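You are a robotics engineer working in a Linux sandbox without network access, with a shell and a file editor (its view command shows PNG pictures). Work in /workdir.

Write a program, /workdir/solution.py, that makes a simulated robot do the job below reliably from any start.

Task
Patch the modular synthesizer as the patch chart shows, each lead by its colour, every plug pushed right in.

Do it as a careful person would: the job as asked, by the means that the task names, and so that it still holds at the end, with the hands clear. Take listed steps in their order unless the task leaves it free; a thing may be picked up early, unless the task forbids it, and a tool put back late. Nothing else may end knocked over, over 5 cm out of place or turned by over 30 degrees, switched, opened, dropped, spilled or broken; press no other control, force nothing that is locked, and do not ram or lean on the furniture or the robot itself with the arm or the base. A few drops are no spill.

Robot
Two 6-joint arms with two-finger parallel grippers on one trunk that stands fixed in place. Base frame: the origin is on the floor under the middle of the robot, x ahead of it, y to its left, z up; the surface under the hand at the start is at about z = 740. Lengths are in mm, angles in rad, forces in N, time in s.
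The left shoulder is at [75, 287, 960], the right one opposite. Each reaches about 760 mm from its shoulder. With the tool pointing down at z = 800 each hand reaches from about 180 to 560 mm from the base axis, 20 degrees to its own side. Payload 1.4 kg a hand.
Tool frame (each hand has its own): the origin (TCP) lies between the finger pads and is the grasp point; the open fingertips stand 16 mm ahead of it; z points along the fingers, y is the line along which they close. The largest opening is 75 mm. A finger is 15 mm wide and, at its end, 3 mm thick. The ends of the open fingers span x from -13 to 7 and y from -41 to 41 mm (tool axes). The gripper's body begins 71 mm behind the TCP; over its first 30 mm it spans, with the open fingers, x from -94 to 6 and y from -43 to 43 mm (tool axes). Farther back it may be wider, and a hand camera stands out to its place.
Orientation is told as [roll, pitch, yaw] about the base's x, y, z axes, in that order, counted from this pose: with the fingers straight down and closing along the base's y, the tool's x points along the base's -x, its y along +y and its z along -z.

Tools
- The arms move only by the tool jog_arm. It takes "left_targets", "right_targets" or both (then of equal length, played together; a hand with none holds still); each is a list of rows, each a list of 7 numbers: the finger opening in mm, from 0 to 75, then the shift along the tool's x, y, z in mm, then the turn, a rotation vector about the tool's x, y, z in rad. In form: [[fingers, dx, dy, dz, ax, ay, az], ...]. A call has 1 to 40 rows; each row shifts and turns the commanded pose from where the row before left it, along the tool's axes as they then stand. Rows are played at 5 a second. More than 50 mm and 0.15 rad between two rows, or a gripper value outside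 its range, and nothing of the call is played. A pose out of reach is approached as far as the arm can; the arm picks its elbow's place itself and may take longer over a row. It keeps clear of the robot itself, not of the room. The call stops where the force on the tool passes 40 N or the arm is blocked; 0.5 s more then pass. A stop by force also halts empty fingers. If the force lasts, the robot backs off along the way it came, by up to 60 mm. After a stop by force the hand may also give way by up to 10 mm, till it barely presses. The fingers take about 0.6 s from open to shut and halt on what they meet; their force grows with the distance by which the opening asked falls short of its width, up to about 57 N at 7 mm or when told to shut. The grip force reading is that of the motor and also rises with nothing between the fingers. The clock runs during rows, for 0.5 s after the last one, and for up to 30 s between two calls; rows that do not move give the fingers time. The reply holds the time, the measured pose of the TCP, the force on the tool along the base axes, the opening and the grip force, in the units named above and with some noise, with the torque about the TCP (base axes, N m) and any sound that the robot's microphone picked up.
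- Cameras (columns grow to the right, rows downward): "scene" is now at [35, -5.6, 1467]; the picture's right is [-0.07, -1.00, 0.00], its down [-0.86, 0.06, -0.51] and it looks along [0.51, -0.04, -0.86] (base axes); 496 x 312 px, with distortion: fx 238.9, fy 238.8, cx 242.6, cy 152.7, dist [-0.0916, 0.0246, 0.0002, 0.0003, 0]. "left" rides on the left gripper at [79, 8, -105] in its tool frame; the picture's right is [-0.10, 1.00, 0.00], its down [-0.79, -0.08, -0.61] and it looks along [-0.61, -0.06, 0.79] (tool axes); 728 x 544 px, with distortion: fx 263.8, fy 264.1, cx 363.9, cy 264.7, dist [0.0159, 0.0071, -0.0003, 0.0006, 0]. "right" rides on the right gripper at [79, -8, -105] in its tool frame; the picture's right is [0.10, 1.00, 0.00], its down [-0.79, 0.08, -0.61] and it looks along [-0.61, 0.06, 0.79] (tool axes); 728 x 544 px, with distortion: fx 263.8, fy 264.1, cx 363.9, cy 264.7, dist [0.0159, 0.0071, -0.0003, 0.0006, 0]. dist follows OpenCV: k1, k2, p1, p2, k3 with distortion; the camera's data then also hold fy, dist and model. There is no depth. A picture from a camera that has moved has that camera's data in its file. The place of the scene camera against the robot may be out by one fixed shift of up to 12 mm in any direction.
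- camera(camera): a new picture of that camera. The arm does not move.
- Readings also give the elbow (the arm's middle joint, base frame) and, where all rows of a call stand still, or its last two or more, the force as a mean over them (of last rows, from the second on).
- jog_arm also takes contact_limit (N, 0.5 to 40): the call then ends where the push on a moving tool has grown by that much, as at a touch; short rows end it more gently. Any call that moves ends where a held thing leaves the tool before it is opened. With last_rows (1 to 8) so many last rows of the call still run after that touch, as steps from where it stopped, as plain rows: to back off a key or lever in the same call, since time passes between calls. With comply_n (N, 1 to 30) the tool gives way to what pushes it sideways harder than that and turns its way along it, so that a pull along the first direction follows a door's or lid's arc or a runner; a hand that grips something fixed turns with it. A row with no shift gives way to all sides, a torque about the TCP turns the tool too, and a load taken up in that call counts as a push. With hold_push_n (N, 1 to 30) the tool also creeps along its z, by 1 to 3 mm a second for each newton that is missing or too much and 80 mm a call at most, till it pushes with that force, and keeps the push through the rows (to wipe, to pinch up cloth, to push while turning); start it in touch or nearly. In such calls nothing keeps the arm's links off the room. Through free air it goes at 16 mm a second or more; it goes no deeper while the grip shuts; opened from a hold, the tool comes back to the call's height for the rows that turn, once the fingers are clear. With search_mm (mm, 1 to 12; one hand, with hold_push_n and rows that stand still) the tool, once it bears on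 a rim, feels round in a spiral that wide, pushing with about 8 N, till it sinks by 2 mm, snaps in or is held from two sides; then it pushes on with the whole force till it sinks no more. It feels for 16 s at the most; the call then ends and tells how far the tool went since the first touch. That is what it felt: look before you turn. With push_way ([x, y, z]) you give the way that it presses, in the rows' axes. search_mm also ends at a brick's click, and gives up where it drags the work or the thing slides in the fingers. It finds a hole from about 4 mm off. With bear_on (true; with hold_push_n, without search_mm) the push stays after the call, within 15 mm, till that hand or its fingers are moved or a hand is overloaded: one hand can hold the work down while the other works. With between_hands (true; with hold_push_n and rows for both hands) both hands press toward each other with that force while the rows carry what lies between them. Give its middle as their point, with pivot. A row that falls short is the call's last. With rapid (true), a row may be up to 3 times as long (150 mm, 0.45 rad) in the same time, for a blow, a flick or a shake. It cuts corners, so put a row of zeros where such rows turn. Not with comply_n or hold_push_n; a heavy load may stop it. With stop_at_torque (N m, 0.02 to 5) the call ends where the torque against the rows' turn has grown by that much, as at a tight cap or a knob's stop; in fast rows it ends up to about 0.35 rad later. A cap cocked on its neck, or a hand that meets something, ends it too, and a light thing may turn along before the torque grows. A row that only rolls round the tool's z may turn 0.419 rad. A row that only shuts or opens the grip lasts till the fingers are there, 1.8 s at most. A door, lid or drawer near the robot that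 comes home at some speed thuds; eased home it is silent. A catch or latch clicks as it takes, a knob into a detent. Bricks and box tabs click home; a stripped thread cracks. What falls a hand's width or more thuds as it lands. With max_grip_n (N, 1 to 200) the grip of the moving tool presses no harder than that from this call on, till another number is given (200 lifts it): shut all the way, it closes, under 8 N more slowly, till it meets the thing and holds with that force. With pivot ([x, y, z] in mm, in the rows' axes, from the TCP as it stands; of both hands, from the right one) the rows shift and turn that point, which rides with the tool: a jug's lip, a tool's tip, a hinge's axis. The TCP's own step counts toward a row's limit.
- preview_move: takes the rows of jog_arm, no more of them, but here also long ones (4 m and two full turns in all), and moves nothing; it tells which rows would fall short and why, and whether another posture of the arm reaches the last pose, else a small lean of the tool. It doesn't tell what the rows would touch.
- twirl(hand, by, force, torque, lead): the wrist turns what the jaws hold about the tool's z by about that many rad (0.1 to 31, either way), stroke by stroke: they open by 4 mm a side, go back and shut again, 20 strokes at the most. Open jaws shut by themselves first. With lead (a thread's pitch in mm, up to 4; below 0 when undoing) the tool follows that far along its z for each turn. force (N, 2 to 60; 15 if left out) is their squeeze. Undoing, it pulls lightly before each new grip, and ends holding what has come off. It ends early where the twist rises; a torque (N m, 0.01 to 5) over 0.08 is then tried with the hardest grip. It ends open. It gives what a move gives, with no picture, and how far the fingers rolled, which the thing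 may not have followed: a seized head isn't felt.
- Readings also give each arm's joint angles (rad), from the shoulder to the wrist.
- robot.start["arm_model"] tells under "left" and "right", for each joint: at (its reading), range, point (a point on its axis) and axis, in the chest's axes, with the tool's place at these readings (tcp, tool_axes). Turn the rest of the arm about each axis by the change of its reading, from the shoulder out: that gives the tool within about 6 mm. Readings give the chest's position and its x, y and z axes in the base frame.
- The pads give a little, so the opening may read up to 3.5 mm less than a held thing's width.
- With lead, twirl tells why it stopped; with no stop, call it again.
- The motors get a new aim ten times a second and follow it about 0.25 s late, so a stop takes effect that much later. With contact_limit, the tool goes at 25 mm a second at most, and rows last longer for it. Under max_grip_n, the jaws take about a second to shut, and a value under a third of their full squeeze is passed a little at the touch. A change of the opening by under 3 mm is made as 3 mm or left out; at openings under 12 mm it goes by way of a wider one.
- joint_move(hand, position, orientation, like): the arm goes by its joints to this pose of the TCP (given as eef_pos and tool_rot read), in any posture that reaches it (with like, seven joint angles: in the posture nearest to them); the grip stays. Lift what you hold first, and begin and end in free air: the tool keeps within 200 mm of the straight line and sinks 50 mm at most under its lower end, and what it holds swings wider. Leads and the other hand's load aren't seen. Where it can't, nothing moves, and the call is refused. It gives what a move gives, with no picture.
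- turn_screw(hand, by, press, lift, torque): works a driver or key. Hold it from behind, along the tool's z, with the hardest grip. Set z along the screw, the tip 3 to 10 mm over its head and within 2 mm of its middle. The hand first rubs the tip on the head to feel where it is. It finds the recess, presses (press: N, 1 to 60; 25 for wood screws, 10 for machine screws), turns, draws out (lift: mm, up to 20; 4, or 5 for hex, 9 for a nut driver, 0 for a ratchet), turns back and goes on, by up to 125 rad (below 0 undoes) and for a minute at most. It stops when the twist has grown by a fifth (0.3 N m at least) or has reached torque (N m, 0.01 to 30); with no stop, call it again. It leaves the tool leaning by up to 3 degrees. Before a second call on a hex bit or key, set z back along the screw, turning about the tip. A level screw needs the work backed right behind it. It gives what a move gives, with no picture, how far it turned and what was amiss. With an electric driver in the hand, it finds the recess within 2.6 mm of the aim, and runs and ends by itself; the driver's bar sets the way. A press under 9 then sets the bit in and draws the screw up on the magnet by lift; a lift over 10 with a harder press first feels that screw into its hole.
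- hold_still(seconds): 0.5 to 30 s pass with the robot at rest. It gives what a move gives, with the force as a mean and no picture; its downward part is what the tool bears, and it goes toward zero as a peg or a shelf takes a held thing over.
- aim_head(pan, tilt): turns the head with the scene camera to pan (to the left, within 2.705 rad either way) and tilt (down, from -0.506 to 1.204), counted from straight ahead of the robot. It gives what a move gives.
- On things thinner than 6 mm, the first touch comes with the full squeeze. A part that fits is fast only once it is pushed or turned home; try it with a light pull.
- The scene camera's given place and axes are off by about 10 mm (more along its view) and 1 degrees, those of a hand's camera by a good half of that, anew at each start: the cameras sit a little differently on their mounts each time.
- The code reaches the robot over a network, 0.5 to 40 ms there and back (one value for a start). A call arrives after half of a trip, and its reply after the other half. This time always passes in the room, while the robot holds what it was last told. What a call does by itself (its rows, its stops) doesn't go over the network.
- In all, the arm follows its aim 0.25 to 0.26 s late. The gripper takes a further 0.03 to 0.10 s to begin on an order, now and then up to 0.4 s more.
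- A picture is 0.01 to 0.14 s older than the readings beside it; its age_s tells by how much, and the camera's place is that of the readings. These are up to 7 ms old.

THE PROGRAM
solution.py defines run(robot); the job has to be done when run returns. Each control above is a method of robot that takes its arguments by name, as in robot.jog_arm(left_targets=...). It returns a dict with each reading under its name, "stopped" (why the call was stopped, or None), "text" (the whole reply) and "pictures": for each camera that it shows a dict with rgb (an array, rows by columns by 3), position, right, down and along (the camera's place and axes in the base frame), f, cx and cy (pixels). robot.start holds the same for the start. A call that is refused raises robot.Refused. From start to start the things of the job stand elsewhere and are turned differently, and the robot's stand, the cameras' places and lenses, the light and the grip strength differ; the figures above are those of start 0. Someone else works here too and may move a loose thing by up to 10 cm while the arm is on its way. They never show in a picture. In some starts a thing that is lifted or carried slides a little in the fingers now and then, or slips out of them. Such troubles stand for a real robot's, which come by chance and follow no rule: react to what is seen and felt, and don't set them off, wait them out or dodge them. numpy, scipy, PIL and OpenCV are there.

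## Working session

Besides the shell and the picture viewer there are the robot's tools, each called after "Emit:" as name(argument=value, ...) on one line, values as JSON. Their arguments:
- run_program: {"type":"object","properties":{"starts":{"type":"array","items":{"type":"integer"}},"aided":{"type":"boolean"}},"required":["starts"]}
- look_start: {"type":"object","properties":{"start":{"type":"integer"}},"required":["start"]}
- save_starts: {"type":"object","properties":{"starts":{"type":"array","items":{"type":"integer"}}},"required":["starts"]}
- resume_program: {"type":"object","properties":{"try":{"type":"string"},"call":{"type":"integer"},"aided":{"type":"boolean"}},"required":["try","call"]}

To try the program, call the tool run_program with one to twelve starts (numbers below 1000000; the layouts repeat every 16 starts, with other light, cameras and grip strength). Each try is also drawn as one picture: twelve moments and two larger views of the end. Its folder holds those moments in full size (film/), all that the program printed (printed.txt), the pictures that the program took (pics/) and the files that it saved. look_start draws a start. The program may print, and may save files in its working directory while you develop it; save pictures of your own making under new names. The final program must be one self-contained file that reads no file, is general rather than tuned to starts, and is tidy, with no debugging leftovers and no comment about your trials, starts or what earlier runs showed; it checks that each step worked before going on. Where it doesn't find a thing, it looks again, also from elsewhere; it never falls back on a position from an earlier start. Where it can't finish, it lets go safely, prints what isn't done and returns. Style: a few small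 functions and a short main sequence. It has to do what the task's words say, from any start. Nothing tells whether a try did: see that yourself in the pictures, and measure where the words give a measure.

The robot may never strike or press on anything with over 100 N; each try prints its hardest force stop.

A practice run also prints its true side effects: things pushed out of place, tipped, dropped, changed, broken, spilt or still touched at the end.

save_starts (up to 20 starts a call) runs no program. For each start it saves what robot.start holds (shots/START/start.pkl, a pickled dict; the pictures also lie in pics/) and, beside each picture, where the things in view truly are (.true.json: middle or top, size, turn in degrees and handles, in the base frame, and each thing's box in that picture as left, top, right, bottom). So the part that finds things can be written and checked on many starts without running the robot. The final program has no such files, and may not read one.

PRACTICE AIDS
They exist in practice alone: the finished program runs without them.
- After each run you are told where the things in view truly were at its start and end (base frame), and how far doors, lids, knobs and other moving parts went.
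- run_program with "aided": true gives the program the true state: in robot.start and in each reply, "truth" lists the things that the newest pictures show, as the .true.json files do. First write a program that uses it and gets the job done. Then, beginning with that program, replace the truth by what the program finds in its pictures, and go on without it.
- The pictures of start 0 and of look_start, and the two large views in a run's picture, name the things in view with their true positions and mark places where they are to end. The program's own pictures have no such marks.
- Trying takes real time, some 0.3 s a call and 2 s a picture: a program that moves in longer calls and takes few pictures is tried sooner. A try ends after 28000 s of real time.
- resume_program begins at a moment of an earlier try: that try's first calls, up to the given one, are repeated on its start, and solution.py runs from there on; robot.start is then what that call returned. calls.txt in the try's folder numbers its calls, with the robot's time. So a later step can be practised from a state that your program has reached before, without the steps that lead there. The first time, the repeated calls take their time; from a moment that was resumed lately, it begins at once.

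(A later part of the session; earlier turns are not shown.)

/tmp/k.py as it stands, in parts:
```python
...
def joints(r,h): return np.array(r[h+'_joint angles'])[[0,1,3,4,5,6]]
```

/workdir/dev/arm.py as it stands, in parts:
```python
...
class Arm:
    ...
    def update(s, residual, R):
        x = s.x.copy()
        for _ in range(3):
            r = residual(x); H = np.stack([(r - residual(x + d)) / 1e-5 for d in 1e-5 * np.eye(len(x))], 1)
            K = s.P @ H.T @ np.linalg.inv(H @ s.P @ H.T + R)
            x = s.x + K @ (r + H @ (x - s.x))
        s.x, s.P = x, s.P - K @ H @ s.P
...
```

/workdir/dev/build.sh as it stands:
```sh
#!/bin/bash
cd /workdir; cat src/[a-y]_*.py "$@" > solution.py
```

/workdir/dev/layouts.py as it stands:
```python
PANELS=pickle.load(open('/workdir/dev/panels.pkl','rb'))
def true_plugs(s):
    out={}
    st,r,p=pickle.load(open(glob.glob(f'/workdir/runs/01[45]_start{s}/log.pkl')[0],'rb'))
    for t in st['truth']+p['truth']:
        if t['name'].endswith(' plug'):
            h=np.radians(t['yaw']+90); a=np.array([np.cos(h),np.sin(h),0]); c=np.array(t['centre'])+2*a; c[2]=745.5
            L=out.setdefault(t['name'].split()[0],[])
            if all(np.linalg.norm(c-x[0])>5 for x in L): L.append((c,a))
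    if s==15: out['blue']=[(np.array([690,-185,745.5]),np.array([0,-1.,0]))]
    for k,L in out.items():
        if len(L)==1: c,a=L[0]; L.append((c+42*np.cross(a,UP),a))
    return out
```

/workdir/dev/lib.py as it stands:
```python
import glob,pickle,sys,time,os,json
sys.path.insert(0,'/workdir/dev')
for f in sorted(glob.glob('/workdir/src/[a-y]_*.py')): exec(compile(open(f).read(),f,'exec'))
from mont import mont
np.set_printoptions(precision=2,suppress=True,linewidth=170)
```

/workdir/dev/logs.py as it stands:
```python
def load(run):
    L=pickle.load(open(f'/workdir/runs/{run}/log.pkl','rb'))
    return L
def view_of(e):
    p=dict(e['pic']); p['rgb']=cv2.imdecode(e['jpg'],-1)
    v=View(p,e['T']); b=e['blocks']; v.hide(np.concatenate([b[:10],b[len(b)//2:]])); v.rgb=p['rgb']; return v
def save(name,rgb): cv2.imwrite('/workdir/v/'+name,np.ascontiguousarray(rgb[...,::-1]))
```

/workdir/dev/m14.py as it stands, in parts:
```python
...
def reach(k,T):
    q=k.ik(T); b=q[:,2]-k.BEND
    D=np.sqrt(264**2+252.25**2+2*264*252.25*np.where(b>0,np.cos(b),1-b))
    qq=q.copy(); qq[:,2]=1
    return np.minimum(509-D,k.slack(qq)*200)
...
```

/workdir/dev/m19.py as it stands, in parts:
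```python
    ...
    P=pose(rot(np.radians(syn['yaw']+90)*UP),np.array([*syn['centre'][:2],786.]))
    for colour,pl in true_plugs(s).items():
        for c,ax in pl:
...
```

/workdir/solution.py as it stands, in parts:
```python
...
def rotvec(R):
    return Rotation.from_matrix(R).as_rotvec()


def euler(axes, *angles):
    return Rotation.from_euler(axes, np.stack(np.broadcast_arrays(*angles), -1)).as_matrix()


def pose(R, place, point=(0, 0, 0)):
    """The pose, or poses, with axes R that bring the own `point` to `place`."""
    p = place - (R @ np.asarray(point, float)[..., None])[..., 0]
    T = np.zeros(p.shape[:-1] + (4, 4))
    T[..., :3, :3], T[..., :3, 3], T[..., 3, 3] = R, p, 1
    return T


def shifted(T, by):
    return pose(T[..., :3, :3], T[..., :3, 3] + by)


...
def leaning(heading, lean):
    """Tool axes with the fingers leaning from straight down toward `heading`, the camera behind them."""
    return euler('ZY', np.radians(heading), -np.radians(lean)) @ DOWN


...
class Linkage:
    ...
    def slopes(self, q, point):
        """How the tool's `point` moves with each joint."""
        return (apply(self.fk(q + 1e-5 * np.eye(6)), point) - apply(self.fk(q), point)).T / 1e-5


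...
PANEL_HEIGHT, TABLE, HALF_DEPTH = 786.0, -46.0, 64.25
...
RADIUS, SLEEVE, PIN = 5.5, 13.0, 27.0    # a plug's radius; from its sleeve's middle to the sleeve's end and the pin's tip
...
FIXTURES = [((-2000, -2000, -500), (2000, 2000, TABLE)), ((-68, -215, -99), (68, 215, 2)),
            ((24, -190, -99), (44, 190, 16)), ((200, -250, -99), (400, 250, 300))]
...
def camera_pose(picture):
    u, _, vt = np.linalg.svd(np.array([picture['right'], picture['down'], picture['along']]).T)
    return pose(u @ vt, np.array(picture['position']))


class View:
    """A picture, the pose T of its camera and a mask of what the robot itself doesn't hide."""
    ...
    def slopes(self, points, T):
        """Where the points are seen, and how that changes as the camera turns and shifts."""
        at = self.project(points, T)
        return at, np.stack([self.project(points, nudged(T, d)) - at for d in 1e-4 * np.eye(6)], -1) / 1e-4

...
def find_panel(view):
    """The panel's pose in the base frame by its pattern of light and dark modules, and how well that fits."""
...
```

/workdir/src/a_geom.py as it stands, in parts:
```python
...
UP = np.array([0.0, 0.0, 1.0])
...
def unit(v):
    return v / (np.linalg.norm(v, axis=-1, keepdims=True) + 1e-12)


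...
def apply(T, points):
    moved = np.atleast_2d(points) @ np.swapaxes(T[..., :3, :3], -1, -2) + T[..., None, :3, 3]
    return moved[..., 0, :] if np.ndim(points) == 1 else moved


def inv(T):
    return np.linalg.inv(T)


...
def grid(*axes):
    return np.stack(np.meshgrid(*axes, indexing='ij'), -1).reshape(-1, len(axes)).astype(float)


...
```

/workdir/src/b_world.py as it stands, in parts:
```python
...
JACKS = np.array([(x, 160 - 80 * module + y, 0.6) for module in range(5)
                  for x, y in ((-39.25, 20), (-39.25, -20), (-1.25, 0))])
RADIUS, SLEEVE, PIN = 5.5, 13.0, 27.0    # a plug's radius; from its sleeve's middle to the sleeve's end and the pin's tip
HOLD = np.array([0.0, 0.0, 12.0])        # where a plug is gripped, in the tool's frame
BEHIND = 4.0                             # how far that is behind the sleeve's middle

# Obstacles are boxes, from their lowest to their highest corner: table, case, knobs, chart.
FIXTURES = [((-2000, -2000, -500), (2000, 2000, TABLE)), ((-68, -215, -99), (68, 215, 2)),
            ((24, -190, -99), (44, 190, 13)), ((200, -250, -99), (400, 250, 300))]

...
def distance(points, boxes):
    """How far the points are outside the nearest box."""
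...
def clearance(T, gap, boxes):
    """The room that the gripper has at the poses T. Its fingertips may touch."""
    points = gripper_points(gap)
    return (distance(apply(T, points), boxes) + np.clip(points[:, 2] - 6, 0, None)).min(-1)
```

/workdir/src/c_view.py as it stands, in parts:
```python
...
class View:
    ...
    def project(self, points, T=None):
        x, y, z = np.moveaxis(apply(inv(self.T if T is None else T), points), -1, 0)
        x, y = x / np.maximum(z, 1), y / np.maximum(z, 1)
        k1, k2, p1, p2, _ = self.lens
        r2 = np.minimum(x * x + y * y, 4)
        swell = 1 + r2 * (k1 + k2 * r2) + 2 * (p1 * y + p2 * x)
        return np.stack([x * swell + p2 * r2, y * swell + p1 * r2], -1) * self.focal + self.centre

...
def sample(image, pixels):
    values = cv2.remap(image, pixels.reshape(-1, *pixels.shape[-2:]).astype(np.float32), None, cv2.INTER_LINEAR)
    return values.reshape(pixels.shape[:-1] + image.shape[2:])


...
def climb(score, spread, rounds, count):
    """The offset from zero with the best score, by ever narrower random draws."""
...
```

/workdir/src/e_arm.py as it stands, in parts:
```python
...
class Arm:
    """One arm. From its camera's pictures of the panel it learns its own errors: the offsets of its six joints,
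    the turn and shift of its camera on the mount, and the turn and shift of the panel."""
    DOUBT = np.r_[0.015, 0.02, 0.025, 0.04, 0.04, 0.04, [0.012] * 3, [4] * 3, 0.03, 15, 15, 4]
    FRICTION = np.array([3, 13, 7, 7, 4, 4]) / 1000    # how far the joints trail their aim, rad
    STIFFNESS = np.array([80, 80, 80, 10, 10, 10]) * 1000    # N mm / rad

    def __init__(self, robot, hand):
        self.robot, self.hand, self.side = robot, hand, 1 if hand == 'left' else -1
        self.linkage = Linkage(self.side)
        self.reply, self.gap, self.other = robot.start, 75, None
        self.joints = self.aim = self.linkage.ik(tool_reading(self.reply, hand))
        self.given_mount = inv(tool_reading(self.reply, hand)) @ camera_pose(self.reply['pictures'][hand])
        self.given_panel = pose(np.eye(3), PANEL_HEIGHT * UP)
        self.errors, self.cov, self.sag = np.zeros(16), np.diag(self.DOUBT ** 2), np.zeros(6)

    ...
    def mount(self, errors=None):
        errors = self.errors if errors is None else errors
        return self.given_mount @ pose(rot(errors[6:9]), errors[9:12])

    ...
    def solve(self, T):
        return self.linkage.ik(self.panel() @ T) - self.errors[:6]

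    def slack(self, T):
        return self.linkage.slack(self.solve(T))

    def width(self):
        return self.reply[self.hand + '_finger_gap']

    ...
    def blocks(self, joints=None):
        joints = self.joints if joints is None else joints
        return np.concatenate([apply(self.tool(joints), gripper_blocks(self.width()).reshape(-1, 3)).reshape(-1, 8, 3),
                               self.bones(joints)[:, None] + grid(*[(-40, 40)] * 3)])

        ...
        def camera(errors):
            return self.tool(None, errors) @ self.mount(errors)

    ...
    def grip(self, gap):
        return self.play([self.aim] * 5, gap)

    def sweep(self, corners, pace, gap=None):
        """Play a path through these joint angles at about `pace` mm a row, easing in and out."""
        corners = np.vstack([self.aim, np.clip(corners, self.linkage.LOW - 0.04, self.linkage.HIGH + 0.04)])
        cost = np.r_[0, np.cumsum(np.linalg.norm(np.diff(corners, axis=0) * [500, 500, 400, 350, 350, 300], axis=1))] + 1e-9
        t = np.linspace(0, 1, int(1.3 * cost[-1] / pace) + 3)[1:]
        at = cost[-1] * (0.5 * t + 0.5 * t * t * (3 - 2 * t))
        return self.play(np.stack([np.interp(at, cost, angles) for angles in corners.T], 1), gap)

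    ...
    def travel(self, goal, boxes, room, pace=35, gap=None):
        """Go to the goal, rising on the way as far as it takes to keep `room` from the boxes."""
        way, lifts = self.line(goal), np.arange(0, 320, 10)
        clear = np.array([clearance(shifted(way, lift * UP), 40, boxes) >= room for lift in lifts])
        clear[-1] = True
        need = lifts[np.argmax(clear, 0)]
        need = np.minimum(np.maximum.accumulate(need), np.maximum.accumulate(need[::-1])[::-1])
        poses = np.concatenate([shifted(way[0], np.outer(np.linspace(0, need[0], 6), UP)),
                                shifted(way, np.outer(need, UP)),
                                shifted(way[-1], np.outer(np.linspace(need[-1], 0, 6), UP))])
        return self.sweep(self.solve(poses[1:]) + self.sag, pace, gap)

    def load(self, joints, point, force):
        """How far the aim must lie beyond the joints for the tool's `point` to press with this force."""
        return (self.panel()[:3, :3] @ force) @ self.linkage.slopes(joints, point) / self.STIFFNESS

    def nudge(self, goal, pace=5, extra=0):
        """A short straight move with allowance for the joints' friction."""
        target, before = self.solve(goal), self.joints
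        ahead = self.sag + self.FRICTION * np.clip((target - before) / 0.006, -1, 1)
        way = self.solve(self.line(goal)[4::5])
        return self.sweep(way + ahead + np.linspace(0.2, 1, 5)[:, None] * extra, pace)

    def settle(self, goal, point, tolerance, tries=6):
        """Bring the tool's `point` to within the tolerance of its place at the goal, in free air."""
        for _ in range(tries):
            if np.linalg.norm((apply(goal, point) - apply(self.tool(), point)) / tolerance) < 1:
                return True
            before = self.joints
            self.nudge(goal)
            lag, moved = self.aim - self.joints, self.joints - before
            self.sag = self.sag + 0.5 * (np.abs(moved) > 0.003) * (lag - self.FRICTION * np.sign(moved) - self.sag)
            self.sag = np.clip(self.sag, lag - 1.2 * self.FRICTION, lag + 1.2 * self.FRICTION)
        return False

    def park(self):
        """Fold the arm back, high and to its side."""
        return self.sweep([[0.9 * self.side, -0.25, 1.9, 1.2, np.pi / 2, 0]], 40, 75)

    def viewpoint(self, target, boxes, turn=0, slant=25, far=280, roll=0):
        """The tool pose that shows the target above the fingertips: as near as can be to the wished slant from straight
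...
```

View /workdir/v/a.png

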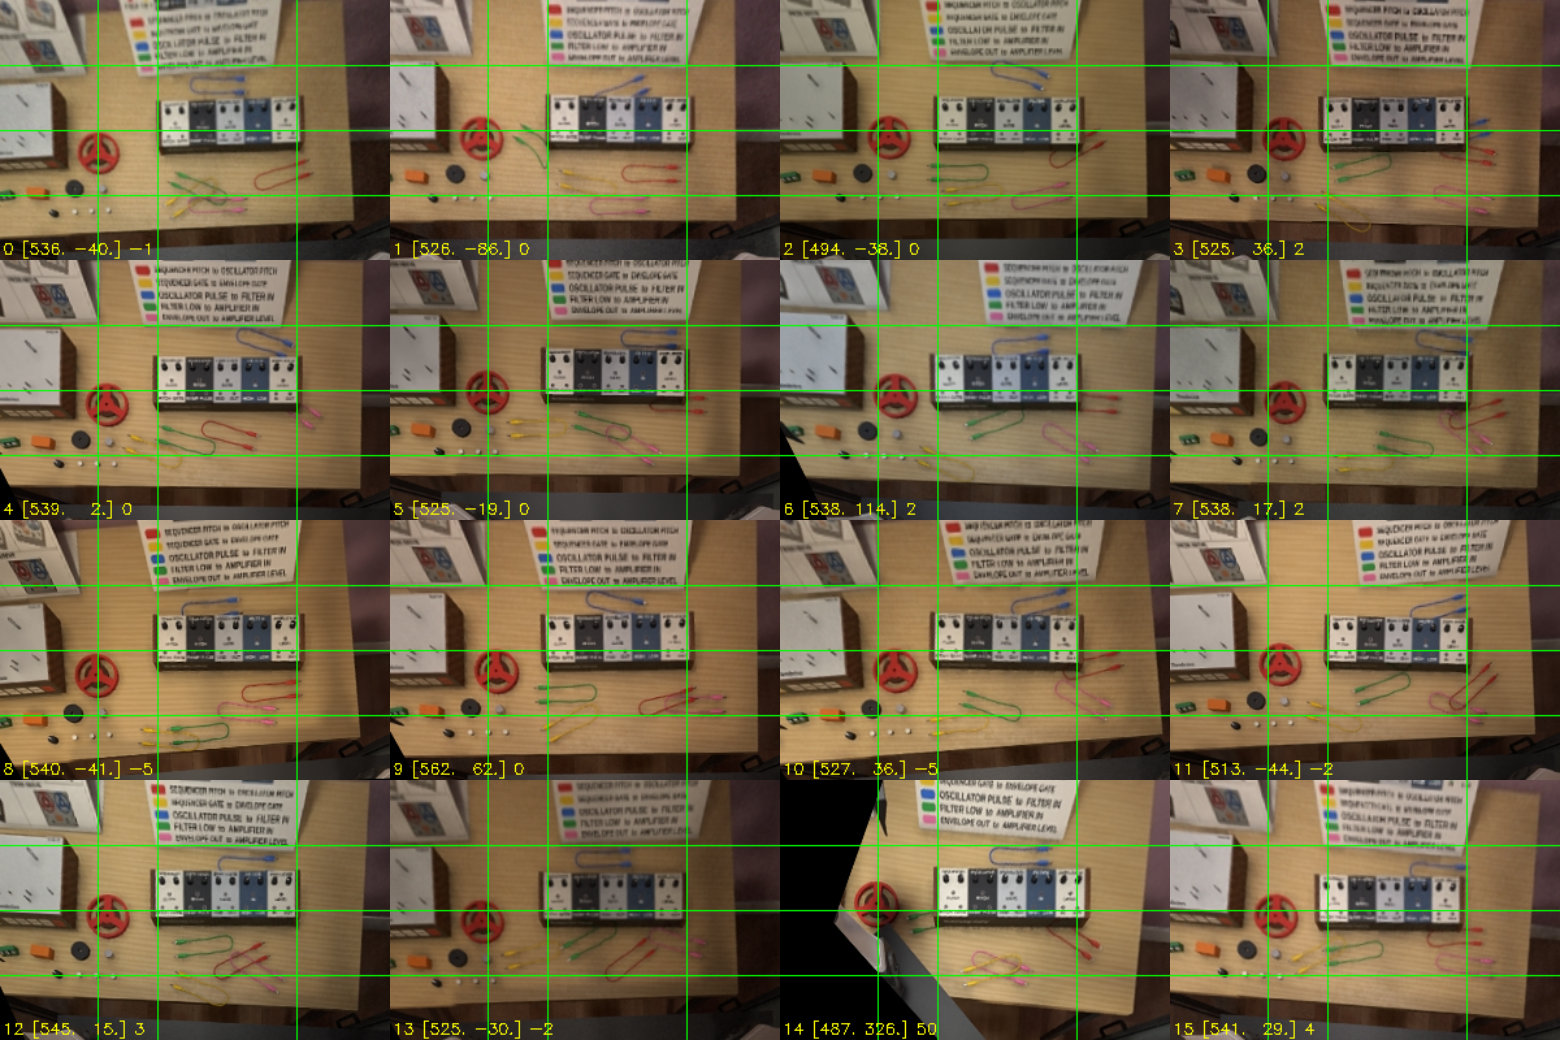

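```bash
cd /workdir && cat > src/d_plug.py <<'E'


# ---------------------------------------------------------------- plugs in the pictures

# Colours as (log red/green, log blue/green): the leads, and the wood, panel and wall behind them.
TINTS = {'red': (1.15, -0.17), 'yellow': (0.24, -1.4), 'blue': (-0.42, 0.55), 'green': (-0.75, -0.65), 'pink': (0.68, 0.3)}
BACKDROPS = [(0.22, -0.33), (0.08, -0.08), (-0.2, 0.25), (0.38, 0.1), (0.55, -0.45)]


def colour_map(view, colour):
    """How much each pixel is of the lead's colour, from -1 to 1; 0 where the robot is in the way."""
    tint, own = view.log[..., ::2] - view.log[..., 1:2], np.float32(TINTS[colour])

    def share(backdrop):
        way = own - np.float32(backdrop)
        return ((tint - np.float32(backdrop)) * way).sum(-1) / ((way * way).sum(-1) + 1e-3)

    core = np.min([share(other) for other in BACKDROPS + [t for name, t in TINTS.items() if name != colour]], 0) > 0.45
    away = cv2.distanceTransform((~core).astype(np.uint8), cv2.DIST_L2, 5)
    around = cv2.GaussianBlur(np.dstack([tint, np.ones_like(away)]) * (away > 2.5)[..., None], (0, 0), 2)
    rim = np.clip((share(around[..., :2] / (around[..., 2:] + 1e-6)) - 0.45) / 0.3, -1, 1)
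    return np.where(away > 2.5, -1, np.where(around[..., 2] < 0.01, 1, rim)).astype(np.float32) * view.free


def shown(view, image, points):
    """The image's values at the points; 0 where the synthesizer's case hides them."""
    eye = view.T[:3, 3]
    crossing = eye + (points - eye) * (eye[2] / np.maximum(eye[2] - points[..., 2:], 1))
    hidden = (points[..., 2] < -2) & (np.abs(crossing[..., 0]) < 66) & (np.abs(crossing[..., 1]) < 215)
    return sample(image, view.project(points)) * ~hidden


def outline_probes():
    """Points in and around a plug's outline: along it, across it, toward its rim; the sign; the part."""
    sides = [(s, side * t, 0, sign, 0) for s in (-11, -7, -3, 1, 5, 8, 10, 12) for side in (-1, 1)
             for t, sign in ((4.4, 1), (6.6, -1))]
    end = [(s, t, np.sqrt(30 - t * t), sign, 1) for t in (-3.2, 0, 3.2) for s, sign in ((11.9, 1), (14.1, -1), (8, 1), (18, -1))]
    tail = [(s, side * t, 0, sign, 2) for s in (-15, -18, -21, -24) for side in (-1, 1)
            for t, sign in ((4.6 + s / 6, 1), (7.7 + s / 6, -1))]
    rows = np.array(sides + end + tail)
    return rows[:, :3], rows[:, 3], rows[:, 4]


PROBES, PROBE_SIGNS, PROBE_PARTS = outline_probes()


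def probe(view, colours, middles, axes):
    """How well each probe agrees with the picture, for plugs with these middles and axes (toward the pin)."""
    ray = middles - view.T[:3, 3]
    across = unit(np.cross(axes, ray))
    rim = np.cross(across, axes) * -np.sign((axes * ray).sum(-1, keepdims=True))
    return shown(view, colours, middles[:, None] + PROBES @ np.stack([axes, across, rim], 1)) * PROBE_SIGNS


def plug_frame(axis):
    """Axes with z along the plug and x as far upward as can be."""
    y = unit(np.cross(axis, UP + [1e-3, 0, 0]))
    return np.stack([np.cross(y, axis), y, axis], -1)


class Plug:
    """A plug by its sleeve's middle and its axis toward the pin; `scores` tell how well each sight shows it."""

    def __init__(self, middle, axis, scores=()):
        self.middle, self.axis, self.scores = middle, axis, np.array(scores)

    def moved(self, T):
        return Plug(apply(T, self.middle), T[..., :3, :3] @ self.axis, self.scores)

    def along(self, mm):
        return self.middle + np.multiply.outer(mm, self.axis)

    def score(self):
        """Off the table it takes two sights to place a plug."""
        return np.sort(np.r_[0, self.scores])[-1 if self.middle[2] < TABLE + 2 * RADIUS else -2]

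    def refit(self, sights, spread=(3, 3, 3, 0.25, 0.25), lying=1):
        """The plug near this one that fits best in the sights, pairs of a view and its colour map."""
        frame = plug_frame(self.axis)

        def vary(d):
            return self.middle + d[:, :3], unit(self.axis + d[:, 3:] @ frame[:, :2].T)

        def score(d, _):
            middles, axes = vary(d)
            height, tilt = middles[:, 2] - TABLE - RADIUS, np.abs(axes[:, 2])
            unlikely = 0.02 * np.minimum(np.abs(height), 6) + 0.4 * np.minimum(tilt, 0.3) + 0.1 * np.maximum(-1.5 - height, 0)
            return sum(probe(*sight, middles, axes).mean(1) for sight in sights) - lying * unlikely - 0.003 * ((d / spread) ** 2).sum(1)

        middles, axes = vary(climb(score, spread, 10, 300)[None])
        agree = np.array([probe(*sight, middles, axes)[0] for sight in sights])
        parts = np.sort([agree[:, PROBE_PARTS == part].mean(1) for part in range(3)], 0)
        return Plug(middles[0], axes[0], (parts[0] + parts[1]) / 2)


def find_plugs(views, colour):
    """The plugs of this colour that the views show, the best first."""
    sights = [(view, colour_map(view, colour)) for view in views]
    space = grid(np.arange(TABLE + RADIUS, 40, 5), np.arange(-340, 190, 4), np.arange(-440, 340, 4))[:, [1, 2, 0]]
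    widths = [np.zeros(len(space))]
    for view, colours in sights:
        thick = cv2.distanceTransform((colours > 0).astype(np.uint8), cv2.DIST_L2, 5)
        radius = shown(view, thick, space.reshape(-1, 195, 3)).ravel() * apply(inv(view.T), space)[:, 2] / view.focal[0]
        widths.append(np.minimum(radius, 3 * RADIUS - 1.5 * radius))
    second, first = np.sort(widths, 0)[-2:]
    width = np.where(space[:, 2] > TABLE + RADIUS, second * (space[:, 0] < 70), np.maximum(0.9 * first, 1.1 * second))
    likely = (width > 3.2) & (distance(space, FIXTURES[:2]) > 2)
    space, width, plugs = space[likely], width[likely], []
    while len(space) and len(plugs) < 12:
        spot = space[np.argmax(width)]
        ways = unit(np.random.default_rng(0).normal(size=(1500, 3)) * [1, 1, 0.15 if spot[2] == TABLE + RADIUS else 1])
        middles = spot + ways * np.resize([-10, -5, 0, 5, 10], (len(ways), 1))
        best = np.argmax(sum(probe(*sight, middles, ways).mean(1) for sight in sights))
        plugs.append(max((Plug(middles[best], sign * ways[best]).refit(sights) for sign in (1, -1)), key=Plug.score))
        gaps = np.linalg.norm(space[:, None] - np.vstack([spot, plugs[-1].along([-16, -8, 0, 8])]), axis=-1)
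        space, width = space[gaps.min(1) > 11], width[gaps.min(1) > 11]
    plugs.sort(key=Plug.score, reverse=True)
    return [plug for i, plug in enumerate(plugs) if all(np.linalg.norm(plug.middle - p.middle) > 9 for p in plugs[:i])]
E
python3 - <<'E'
s=open('/workdir/dev/m19.py').read()
i=s.index("    for colour,pl in true_plugs")
s=s[:i].replace("786.","790.")+'''    for pair in ((8,18),(9,19)):
      for colour,pl in true_plugs(s).items():
        t0=time.time(); fs=find_plugs([views[i] for i in pair],colour); tp=[Plug(c-4*ax,ax).moved(inv(P)) for c,ax in pl]
        print(pair,colour,len(fs),round(time.time()-t0,1))
        for f in fs:
            p=min(tp,key=lambda p:np.linalg.norm(p.middle-f.middle)); d=plug_frame(p.axis).T@(f.middle-p.middle)
            if f.score()>0.45 or np.linalg.norm(d)<12: print('     ',round(f.score(),2),f.scores,f.middle.round(),(d.round(1),f.axis-p.axis) if np.linalg.norm(d)<12 else 'FALSE')
'''
open('/workdir/dev/m23.py','w').write(s)
E
python3 dev/m23.py
```

```text
[2, 4, 4, 3, 2, 2, 4, 7, 2, 5, 2, 4, 2, 3, 2, 4, 3, 6, 2, 5]
[  3.28  -3.83   5.92  -5.68   7.79 -31.49   7.69  -0.26  -2.26] [-1.1   0.7   6.32] [555.46  54.55 790.78]
[-3.78  0.11 14.15 26.16 -9.21 -4.28 -2.47  2.87  3.45] [-0.7   2.45  4.76] [546.76  56.05 789.19]
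(8, 18) red 9 2.2
      0.85 [0.64 0.85] [-125. -203.  -45.] (array([-0.1,  0. , -1.8]), array([-0., -0., -0.]))
      0.81 [0.65 0.81] [-156. -209.  -44.] (array([ 0.2, -1. , -0.8]), array([ 0.01,  0.  , -0.  ]))
      0.37 [0.27 0.37] [-159. -200.  -44.] (array([  0. ,  -0.9, -10.5]), array([ 0.11,  0.46, -0.77]))
(8, 18) yellow 4 1.0
      0.95 [0.95 0.59] [-225.  217.  -46.] (array([-1.4,  3.1,  0.1]), array([0.01, 0.  , 0.02]))
      0.58 [0.29 0.58] [-263.  197.  -46.] (array([-1.4,  3.8,  0.2]), array([0.01, 0.  , 0.02]))
      0.46 [0.46 0.  ] [-242. -439.  -44.] FALSE
(8, 18) blue 1 0.6
      0.49 [0.49 0.  ] [140. -65. -45.] (array([-0.1, -3.6,  2.1]), array([ 0.24, -0.03, -0.01]))
(8, 18) green 2 0.8
      0.91 [0.91 0.53] [-153.  227.  -45.] (array([-0. ,  2.3,  1. ]), array([ 0.02,  0.  , -0.  ]))
      0.87 [0.87 0.  ] [-111.  228.  -45.] (array([-0. ,  2.4,  0.2]), array([ 0.01,  0.  , -0.  ]))
(8, 18) pink 5 1.3
      0.92 [0.65 0.92] [-148. -292.  -45.] (array([-0. ,  0.3, -1.3]), array([-0.01,  0.  ,  0.01]))
      0.67 [0.67 0.11] [-191. -289.  -44.] (array([ 0. ,  0.6, -3.4]), array([-0.01,  0.  ,  0.  ]))
      0.63 [0.63 0.22] [-191. -279.  -42.] FALSE
(9, 19) red 2 0.7
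(9, 19) yellow 0 0.6
(9, 19) blue 1 0.6
      0.76 [0.75 0.76] [137. -62. -43.] (array([1.5, 0.5, 0.4]), array([ 0.01, -0.  ,  0.01]))
(9, 19) green 1 0.6
(9, 19) pink 0 0.5
[4, 2, 4, 1, 2, 7, 1, 4, 4, 5, 5, 5, 2, 4, 3, 6, 2, 5, 5, 3]
[  4.76  -8.65   8.5   -4.73   4.28 -70.1    6.6    4.73  -0.  ] [-3.23 -3.29  2.46] [485.39 324.84 790.23]
[  2.83   5.94  21.19 -18.85   1.99 -64.9   -7.06   4.23  -5.41] [ 1.56 -4.3   5.02] [486.38 324.89 785.64]
(8, 18) red 10 2.1
      0.79 [0.   0.79] [-145. -229.  -44.] (array([ 0. , -2.4, -1.1]), array([ 0.01, -0.01,  0.  ]))
      0.72 [0.   0.72] [-111. -254.  -44.] (array([ 0. , -1.8, -1.1]), array([ 0.02, -0.01, -0.  ]))
(8, 18) yellow 2 0.7
      0.89 [0.49 0.89] [-229.  106.  -44.] (array([ 0.3, -0.2, -2.6]), array([-0.03, -0.01,  0.01]))
      0.77 [0.6  0.77] [-188.  116.  -44.] (array([ 0.2, -0.1, -3. ]), array([-0.01, -0.  , -0.  ]))
(8, 18) blue 2 0.8
      0.35 [0.35 0.2 ] [ 164. -101.  -44.] (array([ 0.2, -0.2,  0.4]), array([-0.46,  1.8 ,  0.36]))
      0.25 [0.25 0.  ] [ 127. -105.  -44.] (array([ 0. , -5.3,  4.4]), array([ 0.36,  0.09, -0.22]))
(8, 18) green 2 0.7
      0.88 [0.88 0.61] [-77. 267. -43.] (array([ 1., -2., -0.]), array([ 0.02,  0.  , -0.  ]))
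      0.87 [0.87 0.5 ] [-38. 278. -43.] (array([ 1.8, -2.1, -0.5]), array([ 0.02,  0.01, -0.  ]))
(8, 18) pink 2 0.9
      0.88 [0.68 0.88] [-223.  -36.  -44.] (array([ 0.2, -1.6,  0.4]), array([ 0.01, -0.  ,  0.  ]))
      0.62 [0.41 0.62] [-183.  -49.  -45.] (array([-0. , -1.9, -0.9]), array([ 0., -0.,  0.]))
(9, 19) red 2 0.7
      0.84 [0.84 0.  ] [-111. -254.  -44.] (array([ 0. , -1.6, -1.4]), array([-0.,  0., -0.]))
      0.57 [0.57 0.  ] [-141. -224.  -45.] (array([-0.2, -2. , -8.1]), array([0.45, 1.35, 0.82]))
(9, 19) yellow 3 1.0
(9, 19) blue 2 0.7
      0.63 [0.63 0.  ] [ 122. -100.  -45.] (array([-0. , -0.8, -0.7]), array([ 0.03,  0.  , -0.01]))
      0.52 [0.52 0.19] [ 165. -100.  -45.] (array([-0.3, -1. , -0.8]), array([0.07, 0.  , 0.  ]))
(9, 19) green 0 0.5
(9, 19) pink 0 0.6
```

```bash
cd /workdir && python3 - <<'E'
p='src/d_plug.py'; s=open(p).read()
i=s.index("def find_plugs")
s=s[:i]+'''def sights_of(views, colour):
    return [(view, colour_map(view, colour)) for view in views]


def plug_near(spot, sights):
    """The plug that fits best around this spot, whichever way it points."""
    draw = np.random.default_rng(0)
    axes = unit(draw.normal(size=(3000, 3)) * [1, 1, 0.1 if spot[2] < TABLE + 2 * RADIUS else 1])
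    middles = spot + axes * draw.uniform(-12, 12, (3000, 1)) + draw.normal(size=(3000, 3)) * [1.2, 1.2, 0.5]
    best = np.argmax(sum(probe(*sight, middles, axes).mean(1) for sight in sights))
    fits = [Plug(middles[best], sign * axes[best]).refit(sights) for sign in (1, -1)]
    return max(fits, key=lambda fit: fit.scores.sum())


def find_plugs(sights):
    """The plugs that the sights show, the best first."""
    space = grid(np.arange(TABLE + RADIUS, 40, 5), np.arange(-340, 190, 4), np.arange(-440, 340, 4))[:, [1, 2, 0]]
    widths = [np.zeros(len(space))]
    for view, colours in sights:
        thick = cv2.distanceTransform((colours > 0).astype(np.uint8), cv2.DIST_L2, 5)
        radius = shown(view, thick, space.reshape(-1, 195, 3)).ravel() * apply(inv(view.T), space)[:, 2] / view.focal[0]
        widths.append(np.minimum(radius, 3 * RADIUS - 1.5 * radius))
    second, first = np.sort(widths, 0)[-2:]
    width = np.where(space[:, 2] > TABLE + RADIUS, second * (space[:, 0] < 70), np.maximum(0.9 * first, 1.1 * second))
    likely = (width > 3.2) & (distance(space, FIXTURES[:2]) > 2)
    space, width, plugs = space[likely], width[likely], []
    while len(space) and len(plugs) < 12:
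        spot = space[np.argmax(width)]
        plugs.append(plug_near(spot, sights))
        gaps = np.linalg.norm(space[:, None] - np.vstack([spot, plugs[-1].along([-16, -8, 0, 8])]), axis=-1)
        space, width = space[gaps.min(1) > 11], width[gaps.min(1) > 11]
    plugs.sort(key=Plug.score, reverse=True)
    return [plug for i, plug in enumerate(plugs) if plug.score() > 0.45
            and all(np.linalg.norm(plug.middle - better.middle) > 10.5 for better in plugs[:i])]
'''
open(p,'w').write(s)

p='src/b_world.py'; s=open(p).read()
s=s.replace("HOLD = np.array([0.0, 0.0, 12.0]) ","HOLD = np.array([-1.0, 0.0, 13.0])")
s=s.replace("table, case, knobs, chart.","table, case, knobs, chart, tape recorder.")
s=s.replace("((200, -250, -99), (400, 250, 300))]","((200, -350, -99), (400, 350, 300)), ((-150, 480, -99), (400, 900, 80))]")
s=s.replace("RADIUS, SLEEVE","CHART = {'red': (0, 5), 'yellow': (1, 8), 'blue': (4, 11), 'green': (10, 12), 'pink': (7, 14)}\nRADIUS, SLEEVE")
open(p,'w').write(s)

p='src/e_arm.py'; s=open(p).read()
s=s.replace('''        clear = np.array([clearance(shifted(way, lift * UP), 40, boxes) >= room for lift in lifts])
        clear[-1] = True
        need = lifts[np.argmax(clear, 0)]
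''','''        rooms = np.array([clearance(shifted(way, lift * UP), 40, boxes) for lift in lifts])
        need = lifts[np.argmax(rooms >= np.minimum(room, rooms[:20].max(0) - 5), 0)]
''').replace("np.arange(0, 320, 10)","np.arange(0, 200, 10)").replace("rooms[:20].max(0)","rooms.max(0)")
s=s.replace('''    def park(self):
        """Fold the arm back, high and to its side."""
        return self.sweep([[0.9 * self.side, -0.25, 1.9, 1.2, np.pi / 2, 0]], 40, 75)
''','''    def press(self, poses, point, newtons):
        """Follow the poses, a row to each, while the tool's `point` presses down with these forces."""
        way = self.solve(poses)
        ahead = self.sag + 0.7 * self.FRICTION * np.clip(np.diff(way, axis=0, prepend=way[:1]) / 0.002, -1, 1)
        per_newton = -UP @ self.linkage.slopes(way[0], point) / self.STIFFNESS
        return self.play(way + ahead + np.multiply.outer(newtons, per_newton))

    def strain(self, poses, gap, boxes):
        """How much the poses lack, roughly in mm, of comfortable room and reach."""
        lack = 100 * np.maximum(0.1 - self.slack(poses), 0)
        lack[lack < 40] += np.maximum(8 - clearance(poses[lack < 40], gap, boxes), 0)
        return lack
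''')
i=s.index("    def load("); j=s.index("    def nudge(")
s=s[:i]+s[j:]
s=s.replace("pace=5, extra=0):","pace=5, gap=None):").replace("return self.sweep(way + ahead + np.linspace(0.2, 1, 5)[:, None] * extra, pace)","return self.sweep(way + ahead, pace, gap)")
s=s.replace("    def width(self):","    def at(self, point):\n        return apply(self.tool(), point)\n\n    def width(self):")
s=s.replace("apply(goal, point) - apply(self.tool(), point)","apply(goal, point) - self.at(point)")
s=s.replace("STIFFNESS = np.array","PARKED = np.array([0.9, -0.25, 1.9, 1.2, np.pi / 2, 0])\n    STIFFNESS = np.array")
s=s.replace("        self.reply, self.gap, self.other = robot.start, 75, None","        self.parked = self.PARKED * [self.side, 1, 1, 1, 1, 1]\n        self.reply, self.gap, self.other = robot.start, 75, None")
open(p,'w').write(s)
E
cat > src/f_bench.py <<'E'


# ---------------------------------------------------------------- looking around

class Bench:
    """The two arms, the jacks that hold a plug, and the latest views of the table."""
    CALIBRATION = [(40, 0, 30, 300, 0), (80, 30, 35, 260, 0), (-40, 10, 60, 260, 0), (120, -20, 50, 220, 0),
                   (80, 0, 15, 250, 60), (80, 0, 15, 250, -60)]
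    FRONT, BACK = (-160, 0, 25), (130, 0, 35)
    PLACES = [FRONT, (-90, -230, 30), (-110, 200, 30), (-20, 0, 45), BACK]

    def __init__(self, robot):
        self.robot, self.filled, self.front_views = robot, set(), []
        self.arms = left, right = Arm(robot, 'left'), Arm(robot, 'right')
        left.other, right.other = right, left

    def boxes(self):
        return FIXTURES + [(JACKS[jack] - (7, 7, 0), JACKS[jack] + (7, 7, 45)) for jack in self.filled]

    def go(self, arm, goal, room=40, pace=35, gap=None):
        return arm.travel(goal, self.boxes() + arm.other.boxes(), room, pace, gap)

    def park(self, arm):
        return np.abs(arm.joints - arm.parked).max() < 0.1 or self.go(arm, arm.tool(arm.parked), gap=75)

    def view(self, arm, target, *how):
        self.go(arm, arm.viewpoint(np.array(target, float), self.boxes() + arm.other.boxes(), *how), gap=75)
        return arm.look()

    def calibrate(self):
        """Find the panel with the head's camera and let each arm learn its errors from it. True if that worked."""
        for arm in self.arms:
            arm.sweep([arm.parked], 40, 75)
        for pan in (0, 0.5, -0.5):
            self.robot.aim_head(pan=pan, tilt=0.95)
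            picture = self.robot.camera(camera='scene')['pictures']['scene']
            fit, panel = find_panel(View(picture, camera_pose(picture)))
            if fit > 0.6 and all(self.calibrate_arm(arm, panel) for arm in self.arms):
                return True
        return False

    def calibrate_arm(self, arm, panel):
        arm.given_panel = arm.other.given_panel = panel
        placed = [self.view(arm, (-20, y * arm.side, 0), *how).placed for y, *how in self.CALIBRATION]
        self.park(arm)
        return sum(placed) >= 4

    def survey(self, place):
        """A view of this place on the table from either hand."""
        x, y, slant = place
        views = [self.view(arm, (x, y + 90 * arm.side, TABLE), 0, slant, 330) for arm in self.arms]
        if place == self.FRONT:
            self.front_views = views
        return views

    def loose(self, sights):
        """The plugs in the sights that aren't in a jack already."""
        return [plug for plug in find_plugs(sights)
                if all(np.linalg.norm(plug.middle - seated(jack).middle) > 22 for jack in self.filled)]

    def search(self, colour):
        """Look at place after place till a loose plug of this colour shows well."""
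        sights, plugs = [], []
        for place in self.PLACES:
            sights += sights_of(self.survey(place), colour)
            plugs = self.loose(sights)
            if plugs and plugs[0].score() > 0.6:
                break
        return plugs, sights

    def clutter(self, points):
        """How much lies on the table at these points, from 0 to 1."""
        amounts = []
        for view in self.front_views:
            tint = view.log[..., ::2] - view.log[..., 1:2]
            odd = np.linalg.norm((tint - np.float32([0.27, -0.4])) / np.float32([0.25, 0.4]), axis=-1) > 1
            amounts.append(shown(view, (2 * odd.astype(np.float32) - 1) * view.free, points))
        return np.clip(np.mean(amounts, 0) + 0.5, 0, 1)
E
cat > src/g_moves.py <<'E'


# ---------------------------------------------------------------- choosing how to hold a plug

PITCH = 58    # degrees between the fingers and a plug that is held for plugging in


def seated(jack):
    return Plug(JACKS[jack] + SLEEVE * UP, -UP)


def in_hand(pitch):
    """A plug in the tool's frame, at this angle to the fingers."""
    axis = np.array([np.sin(np.radians(pitch)), 0, np.cos(np.radians(pitch))])
    return Plug(HOLD + BEHIND * axis, axis)


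def hand_axes(held):
    """In the tool's frame: the way the fingers point across the held plug, the way they close, the plug's axis."""
    ahead = unit(UP - held.axis[2] * held.axis)
    return ahead, np.cross(held.axis, ahead), held.axis


def seating(bench, arm, held, jack):
    """The best tool pose that stands the held plug's tip on the jack, and its strain."""
    ahead, across, axis = hand_axes(held)
    poses = pose(euler('Z', np.radians(np.arange(-120, 121, 6))) @ [ahead, -across, -axis], JACKS[jack], held.along(PIN))
    strain = arm.strain(shifted(poses, (SLEEVE - PIN) * UP), 22, bench.boxes())
    strain += 5 * np.abs(arm.solve(poses)[:, 4] - np.pi / 2) ** 2
    return poses[np.argmin(strain)], strain.min()


def grasp_pose(plug, pitch, roll, skew):
    turn = euler('ZXY', np.radians(roll), np.radians(skew), -np.radians(pitch))
    return pose(plug_frame(plug.axis) @ turn, plug.along(-BEHIND), HOLD)


def backed(T, mm):
    return T @ pose(np.eye(3), -mm * UP)


def choose_grasp(bench, plugs, jack):
    """The arm, the plug, the grasp's pitch, roll and skew, and whether the plug can go from there into the jack."""
    options = []
    for plug in plugs:
        rolls = range(-24, 25, 8) if abs(plug.axis[2]) < 0.5 else range(-180, 180, 15)
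        angles = grid([PITCH, 64, 75, 90, 105, 120, 132, 144], rolls, [-40, -20, 0, 20, 40, 140, 160, 180, 200, 220])
        pitch, roll, skew = angles.T
        poses = grasp_pose(plug, pitch, roll, skew)
        beside = plug.along(np.arange(-16, 9, 4))[:, None] + np.outer([-15, -12, -9, 9, 12, 15], plug_frame(plug.axis)[:, 1])
        awkward = 20 * bench.clutter(beside).mean() + 20 * max(0.7 - plug.score(), 0)
        awkward += np.abs(roll) * np.hypot(*plug.axis[:2]) / 8 + 8 * np.sin(np.radians(skew)) ** 2
        for arm in bench.arms:
            strain = np.maximum(arm.strain(poses, 26, bench.boxes()), arm.strain(backed(poses, 45), 26, bench.boxes()))
            onward = np.select([pitch == p for p in (PITCH, 64)], [seating(bench, arm, in_hand(p), jack)[1] for p in (PITCH, 64)], 99)
            direct = (skew == 0) & (strain < 8) & (onward < 8)
            cost = awkward + strain + np.where(direct, onward + (pitch - PITCH) / 3, 20 + np.abs(pitch - 90) / 15)
            best = np.argmin(cost)
            options.append((cost[best], arm, plug, angles[best], direct[best]))
    return min(options, key=lambda option: option[0])


def choose_rest(bench, arm, held, jack, anchor):
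    """The tool pose that lays the held plug on a bare spot in front, so turned that it can be taken for the jack."""
    x, y, heading = grid(range(-235, -134, 25), range(-210, 211, 30), range(0, 360, 15)).T
    spots, turns = np.c_[x, y, np.full(len(x), TABLE + RADIUS)], euler('Z', np.radians(heading))
    ahead, across, axis = hand_axes(held)
    poses = pose(turns @ [axis, across, -ahead], spots, held.middle)
    next_grasps = pose(leaning(heading + 180, PITCH - 90), spots, in_hand(PITCH).middle)
    onward = np.min([each.strain(next_grasps, 50, bench.boxes()) + 100 * np.maximum(0.25 - each.slack(next_grasps), 0)
                     + seating(bench, each, in_hand(PITCH), jack)[1] for each in bench.arms], 0)
    around = apply(pose(turns, spots), grid(range(-24, 25, 4), range(-20, 21, 4), [-3]))
    away = np.linalg.norm(spots[:, :2] - anchor[:2], axis=1)
    cost = 5 * arm.strain(poses, 40, bench.boxes()) + np.minimum(onward, 30 + onward / 10) + 40 * bench.clutter(around).mean(1)
    cost += np.maximum(away - 190, 0) / 4 + away / 100 + np.maximum(-210 - x, 0) / 8
    return poses[np.argmin(cost)]


# ---------------------------------------------------------------- moving plugs

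def holds(arm):
    return 7.5 < arm.width() < 12


def let_go(bench, arm, gap=26):
    arm.grip(gap)
    arm.nudge(backed(arm.tool(), 45), 8)


def pick(bench, arm, plug, angles, colour, sights):
    """Look at the plug from close by and grip it. True if it is in the fingers."""
    gap = 26 + 30 * abs(np.sin(np.radians(angles[2])))
    bench.park(arm.other)
    if not bench.go(arm, backed(grasp_pose(plug, *angles), 45), 30, gap=60):
        return False
    sights = [(view, 0.3 * colours) for view, colours in sights] + sights_of([arm.look()], colour)
    seen = plug_near(plug.middle, sights)
    note('close', plug, seen)
    if seen.scores[-1] < 0.45 or seen.axis @ plug.axis < 0.9:
        return False
    goal = shifted(grasp_pose(seen, *angles), -3 * UP)
    arm.nudge(backed(goal, 22), 8, gap)
    arm.settle(backed(goal, 16), HOLD, (2, 2, 4), 3)
    arm.nudge(goal, 3)
    note('down', arm.at(HOLD) - apply(goal, HOLD))
    arm.grip(0)
    note('gap', arm.width())
    if not holds(arm):
        let_go(bench, arm, gap)
    return holds(arm)


def lift_to_front(bench, arm):
    """Bring the gripped plug up and out in front of the synthesizer; from behind it, with the lead hanging clear."""
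    x, y, z = arm.at(HOLD)
    arm.nudge(shifted(arm.tool(), 50 * UP), 8)
    if x > 30 and abs(y) < 230:
        heading = np.degrees(arm.joints[0]) - np.degrees(rotvec(arm.panel()[:3, :3])[2])
        for place, lean in (((x - 30, y, 130), 60), ((80, y, 340), 75), ((-110, y, 340), 50)):
            bench.go(arm, pose(leaning(heading, lean), np.array(place), HOLD), pace=16)
    elif x > -160:
        goal = shifted(arm.tool(), (-170 - x, 0, 0))
        if arm.slack(goal) < 0:
            goal = pose(leaning(0, 0), apply(goal, HOLD), HOLD)
        bench.go(arm, goal, 25, 16)
    return holds(arm)


def lay_down(bench, arm, held, jack, anchor):
    goal = choose_rest(bench, arm, held, jack, anchor)
    note('rest', held.moved(goal))
    bench.go(arm, shifted(goal, 25 * UP), 30, 16)
    arm.nudge(shifted(goal, -UP), 4)
    let_go(bench, arm)


def sunk(arm, tip, jack):
    return JACKS[jack][2] - arm.at(tip)[2]


def find_hole(arm, goal, tip, jack):
    """Set the pin on the jack and feel round in a spiral till it drops in. True if it has."""
    arm.settle(shifted(goal, 8 * UP), tip, (0.8, 0.8, 3))
    note('hover', arm.at(tip) - JACKS[jack])
    arm.nudge(shifted(goal, -1.5 * UP), 1.5)
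    note('touch', arm.at(tip) - JACKS[jack])
    arm.press(shifted(goal, -np.outer([1.5] * 4, UP)), tip, [0.7, 1.4, 2, 2])
    for turn in range(7):
        note('feel', turn, arm.at(tip) - JACKS[jack])
        if sunk(arm, tip, jack) > 4:
            return True
        t = turn + np.arange(1, 13) / 12
        spiral = np.c_[(1 + 1.3 * t) * np.cos(2 * np.pi * t), (1 + 1.3 * t) * np.sin(2 * np.pi * t), -1 + 0 * t]
        arm.press(shifted(goal, spiral), tip, 2)
    return sunk(arm, tip, jack) > 4


def push_home(arm, goal, tip, jack):
    """Push the plug straight down, harder each time, till it snaps in. True if it has."""
    place = np.r_[arm.at(tip)[:2], JACKS[jack][2]]
    for force in (22, 28, 34):
        newtons = np.r_[np.linspace(2, force, 12), force, force, np.linspace(force, 0, 8)]
        depths = np.linspace(sunk(arm, tip, jack), PIN - SLEEVE, 6)[np.minimum(np.arange(len(newtons)), 5)]
        arm.press(pose(goal[:3, :3], place - np.outer(depths, UP), tip), tip, newtons)
        note('push', force, arm.at(tip) - JACKS[jack])
        if 'snap' in arm.reply['text']:
            return True
    return False


def watch(bench, arm, colour, jack):
    """Sights of what the arm has above the jack, from its own camera and from the other hand's."""
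    return sights_of([arm.look(), bench.view(arm.other, JACKS[jack] + 20 * UP, 20, 55, 220)], colour)


def insert(bench, arm, held, colour, jack):
    """Plug the held plug into the jack. True once it is pushed in."""
    goal = seating(bench, arm, held, jack)[0]
    bench.go(arm, shifted(goal, (-130, 0, 20)) if arm.slack(shifted(goal, (-130, 0, 20))) > -0.2 else shifted(goal, 60 * UP), 35, 22)
    bench.go(arm, shifted(goal, 18 * UP), 40, 16)
    for _ in range(3):
        if not holds(arm):
            return False
        sights = watch(bench, arm, colour, jack)
        seen = held.moved(arm.tool()).refit(sights, (3, 3, 3, 0.15, 0.15), 0).refit(sights, (1, 1, 1, 0.05, 0.05), 0)
        note('held', held, seen.moved(inv(arm.tool())))
        held = seen.moved(inv(arm.tool()))
        (goal, strain), tip = seating(bench, arm, held, jack), held.along(PIN)
        if strain > 14:
            return False
        if find_hole(arm, goal, tip, jack):
            return push_home(arm, goal, tip, jack) or True
        arm.nudge(shifted(goal, 18 * UP))
    return False


def is_seated(sights, jack):
    plug = seated(jack).refit(sights, (1, 1, 3, 0.03, 0.03), 0)
    note('seated?', plug.middle - seated(jack).middle, plug.scores)
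    return plug.scores.max() > 0.5 and np.linalg.norm((plug.middle - seated(jack).middle) / (3, 3, 2.2)) < 1


def move_plug(bench, plugs, sights, colour, jack):
    """Take one of the plugs a step nearer the jack: into it, or else to where it can be gripped for that."""
    cost, arm, plug, angles, direct = choose_grasp(bench, plugs, jack)
    note('grasp', cost, arm.hand, plug, angles, direct)
    if cost > 70 or not pick(bench, arm, plug, angles, colour, sights):
        return
    held = in_hand(angles[0] if abs(angles[2]) < 90 else angles[0])
    if lift_to_front(bench, arm) and direct and insert(bench, arm, held, colour, jack):
        let_go(bench, arm, 22)
        if is_seated(sights_of([arm.look(), arm.other.look()], colour), jack):
            bench.filled.add(jack)
    elif holds(arm):
        bench.park(arm.other)
        lay_down(bench, arm, held, jack, JACKS[CHART[colour][0]])


def fetch_from_behind(bench):
    """Bring out the leads that lie behind the synthesizer while no plug stands in the way."""
    for _ in range(6):
        bench.survey(bench.FRONT)
        views = bench.survey(bench.BACK)
        for colour in CHART:
            sights = sights_of(views, colour)
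            plugs = [plug for plug in bench.loose(sights) if plug.middle[0] > 64]
            if plugs:
                move_plug(bench, plugs, sights, colour, CHART[colour][0])
                break
        else:
            return


def fill(bench, colour, jack):
    mark(bench, colour, jack)
    for _ in range(8):
        plugs, sights = bench.search(colour)
        note('found', *plugs)
        if plugs:
            move_plug(bench, plugs, sights, colour, jack)
        if jack in bench.filled:
            return
E
cat > dev/dbg.py <<'E'


# ================= dev only
import pickle, time, sys, os
np.set_printoptions(precision=1, suppress=True, linewidth=170)
LOG, TRUTH, CALLS, STATES = [], {}, [0], {}
def show(x):
    if isinstance(x, Plug): return f'P({x.middle} {np.round(x.axis * 100).astype(int)} {np.round(x.scores * 100).astype(int)})'.replace('  ', ' ')
    return f'{x:.1f}' if isinstance(x, float) else str(x)
def note(*a): print(f'[{CALLS[0]} {TRUTH.get("t", 0):.0f}s]', *map(show, a))
def mark(bench, *what):
    note('=====', *what)
    STATES[CALLS[0]] = dict(what=what, filled=set(bench.filled), arms=[{k: v for k, v in a.__dict__.items() if k not in ('robot', 'other')} for a in bench.arms], front=bench.front_views if 0 else [])
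    for a in STATES[CALLS[0]]['arms']: a['reply'] = {k: v for k, v in a['reply'].items() if k != 'pictures'}
def restore(bench, run, call):
    st = pickle.load(open(f'/workdir/runs/{run}/states.pkl', 'rb'))[call]
    bench.filled = st['filled']; CALLS[0] = call
    for a, d in zip(bench.arms, st['arms']): a.__dict__.update(d)
    return st['what']
class Spy:
    def __init__(s, robot): s.r = robot; s.start = robot.start; s.Refused = robot.Refused
    def __getattr__(s, name):
        def call(**k):
            r = getattr(s.r, name)(**k); CALLS[0] += 1; TRUTH['last'] = r
            if 'time_s' in r: TRUTH['t'] = r['time_s']
            if r.get('truth'): TRUTH['now'] = r['truth']
            return r
        return call
_look, _play, _init = Arm.look, Arm.play, Arm.__init__
def init(self, robot, hand):
    if 'pictures' not in robot.start or hand not in robot.start['pictures']:
        robot.start = pickle.load(open('/workdir/shots/0/start.pkl', 'rb'))
    _init(self, robot, hand)
def look(self, *a, **k):
    v = _look(self, *a, **k); r = TRUTH['last']; p = r['pictures'][self.hand]
    LOG.append(dict(hand=self.hand, pic={k: x for k, x in p.items() if k != 'rgb'}, jpg=cv2.imencode('.png', p['rgb'])[1], T=v.T, placed=v.placed, joints=self.joints, errors=self.errors, call=CALLS[0],
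                    tool=self.tool(), mount=self.mount(), panel=self.panel(), given_mount=self.given_mount, given_panel=self.given_panel, blocks=np.concatenate([self.blocks(), self.other.blocks()]), truth=r.get('truth'), gap=self.width()))
    note(f'  look#{len(LOG) - 1} {self.hand[0]}', tuple(int(x) for x in v.fit), *((v.off * np.repeat([57.3, 1], 3), round(v.chi)) if hasattr(v, 'off') else ()), '' if v.placed else 'UNPLACED')
    return v
def play(self, *a, **k):
    ok = _play(self, *a, **k)
    if not ok: note('  STOP', self.hand, [l[:150] for l in self.reply['text'].split('\n') if 'reach' in l or 'stop' in l], self.joints * 100)
    if 'heard' in self.reply['text']: note('  ', [l for l in self.reply['text'].split('\n') if 'heard' in l])
    return ok
Arm.look, Arm.play, Arm.__init__ = look, play, init
_run = run
def run(robot):
    t0 = time.time()
    try: _run(Spy(robot))
    finally:
        pickle.dump(LOG, open('log.pkl', 'wb')); pickle.dump(STATES, open('states.pkl', 'wb')); print('real s', round(time.time() - t0), 'cpu', round(time.process_time()))
E
cat > dev/x2.py <<'E'

def run(robot):
    bench = Bench(robot)
    bench.calibrate()
    mark(bench, 'calibrated')
    for colour in ('red',):
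        for jack in CHART[colour]:
            fill(bench, colour, jack)
    mark(bench, 'end')
E
dev/build.sh dev/x2.py dev/dbg.py; python3 -c "
import solution"; cat runs/016_start9/calls.txt | head -5
```

```text
1 2.8 s jog_arm
2 9.3 s jog_arm
3 10.4 s aim_head
4 10.4 s camera
5 21.8 s jog_arm
```

```bash
cd /workdir && sed -i 's/held = in_hand(angles\[0\] if abs(angles\[2\]) < 90 else angles\[0\])/held = in_hand(angles[0] + 180 * (angles[2] > 90))/' src/g_moves.py && dev/build.sh dev/x2.py dev/dbg.py
```

```text
(no output)
```

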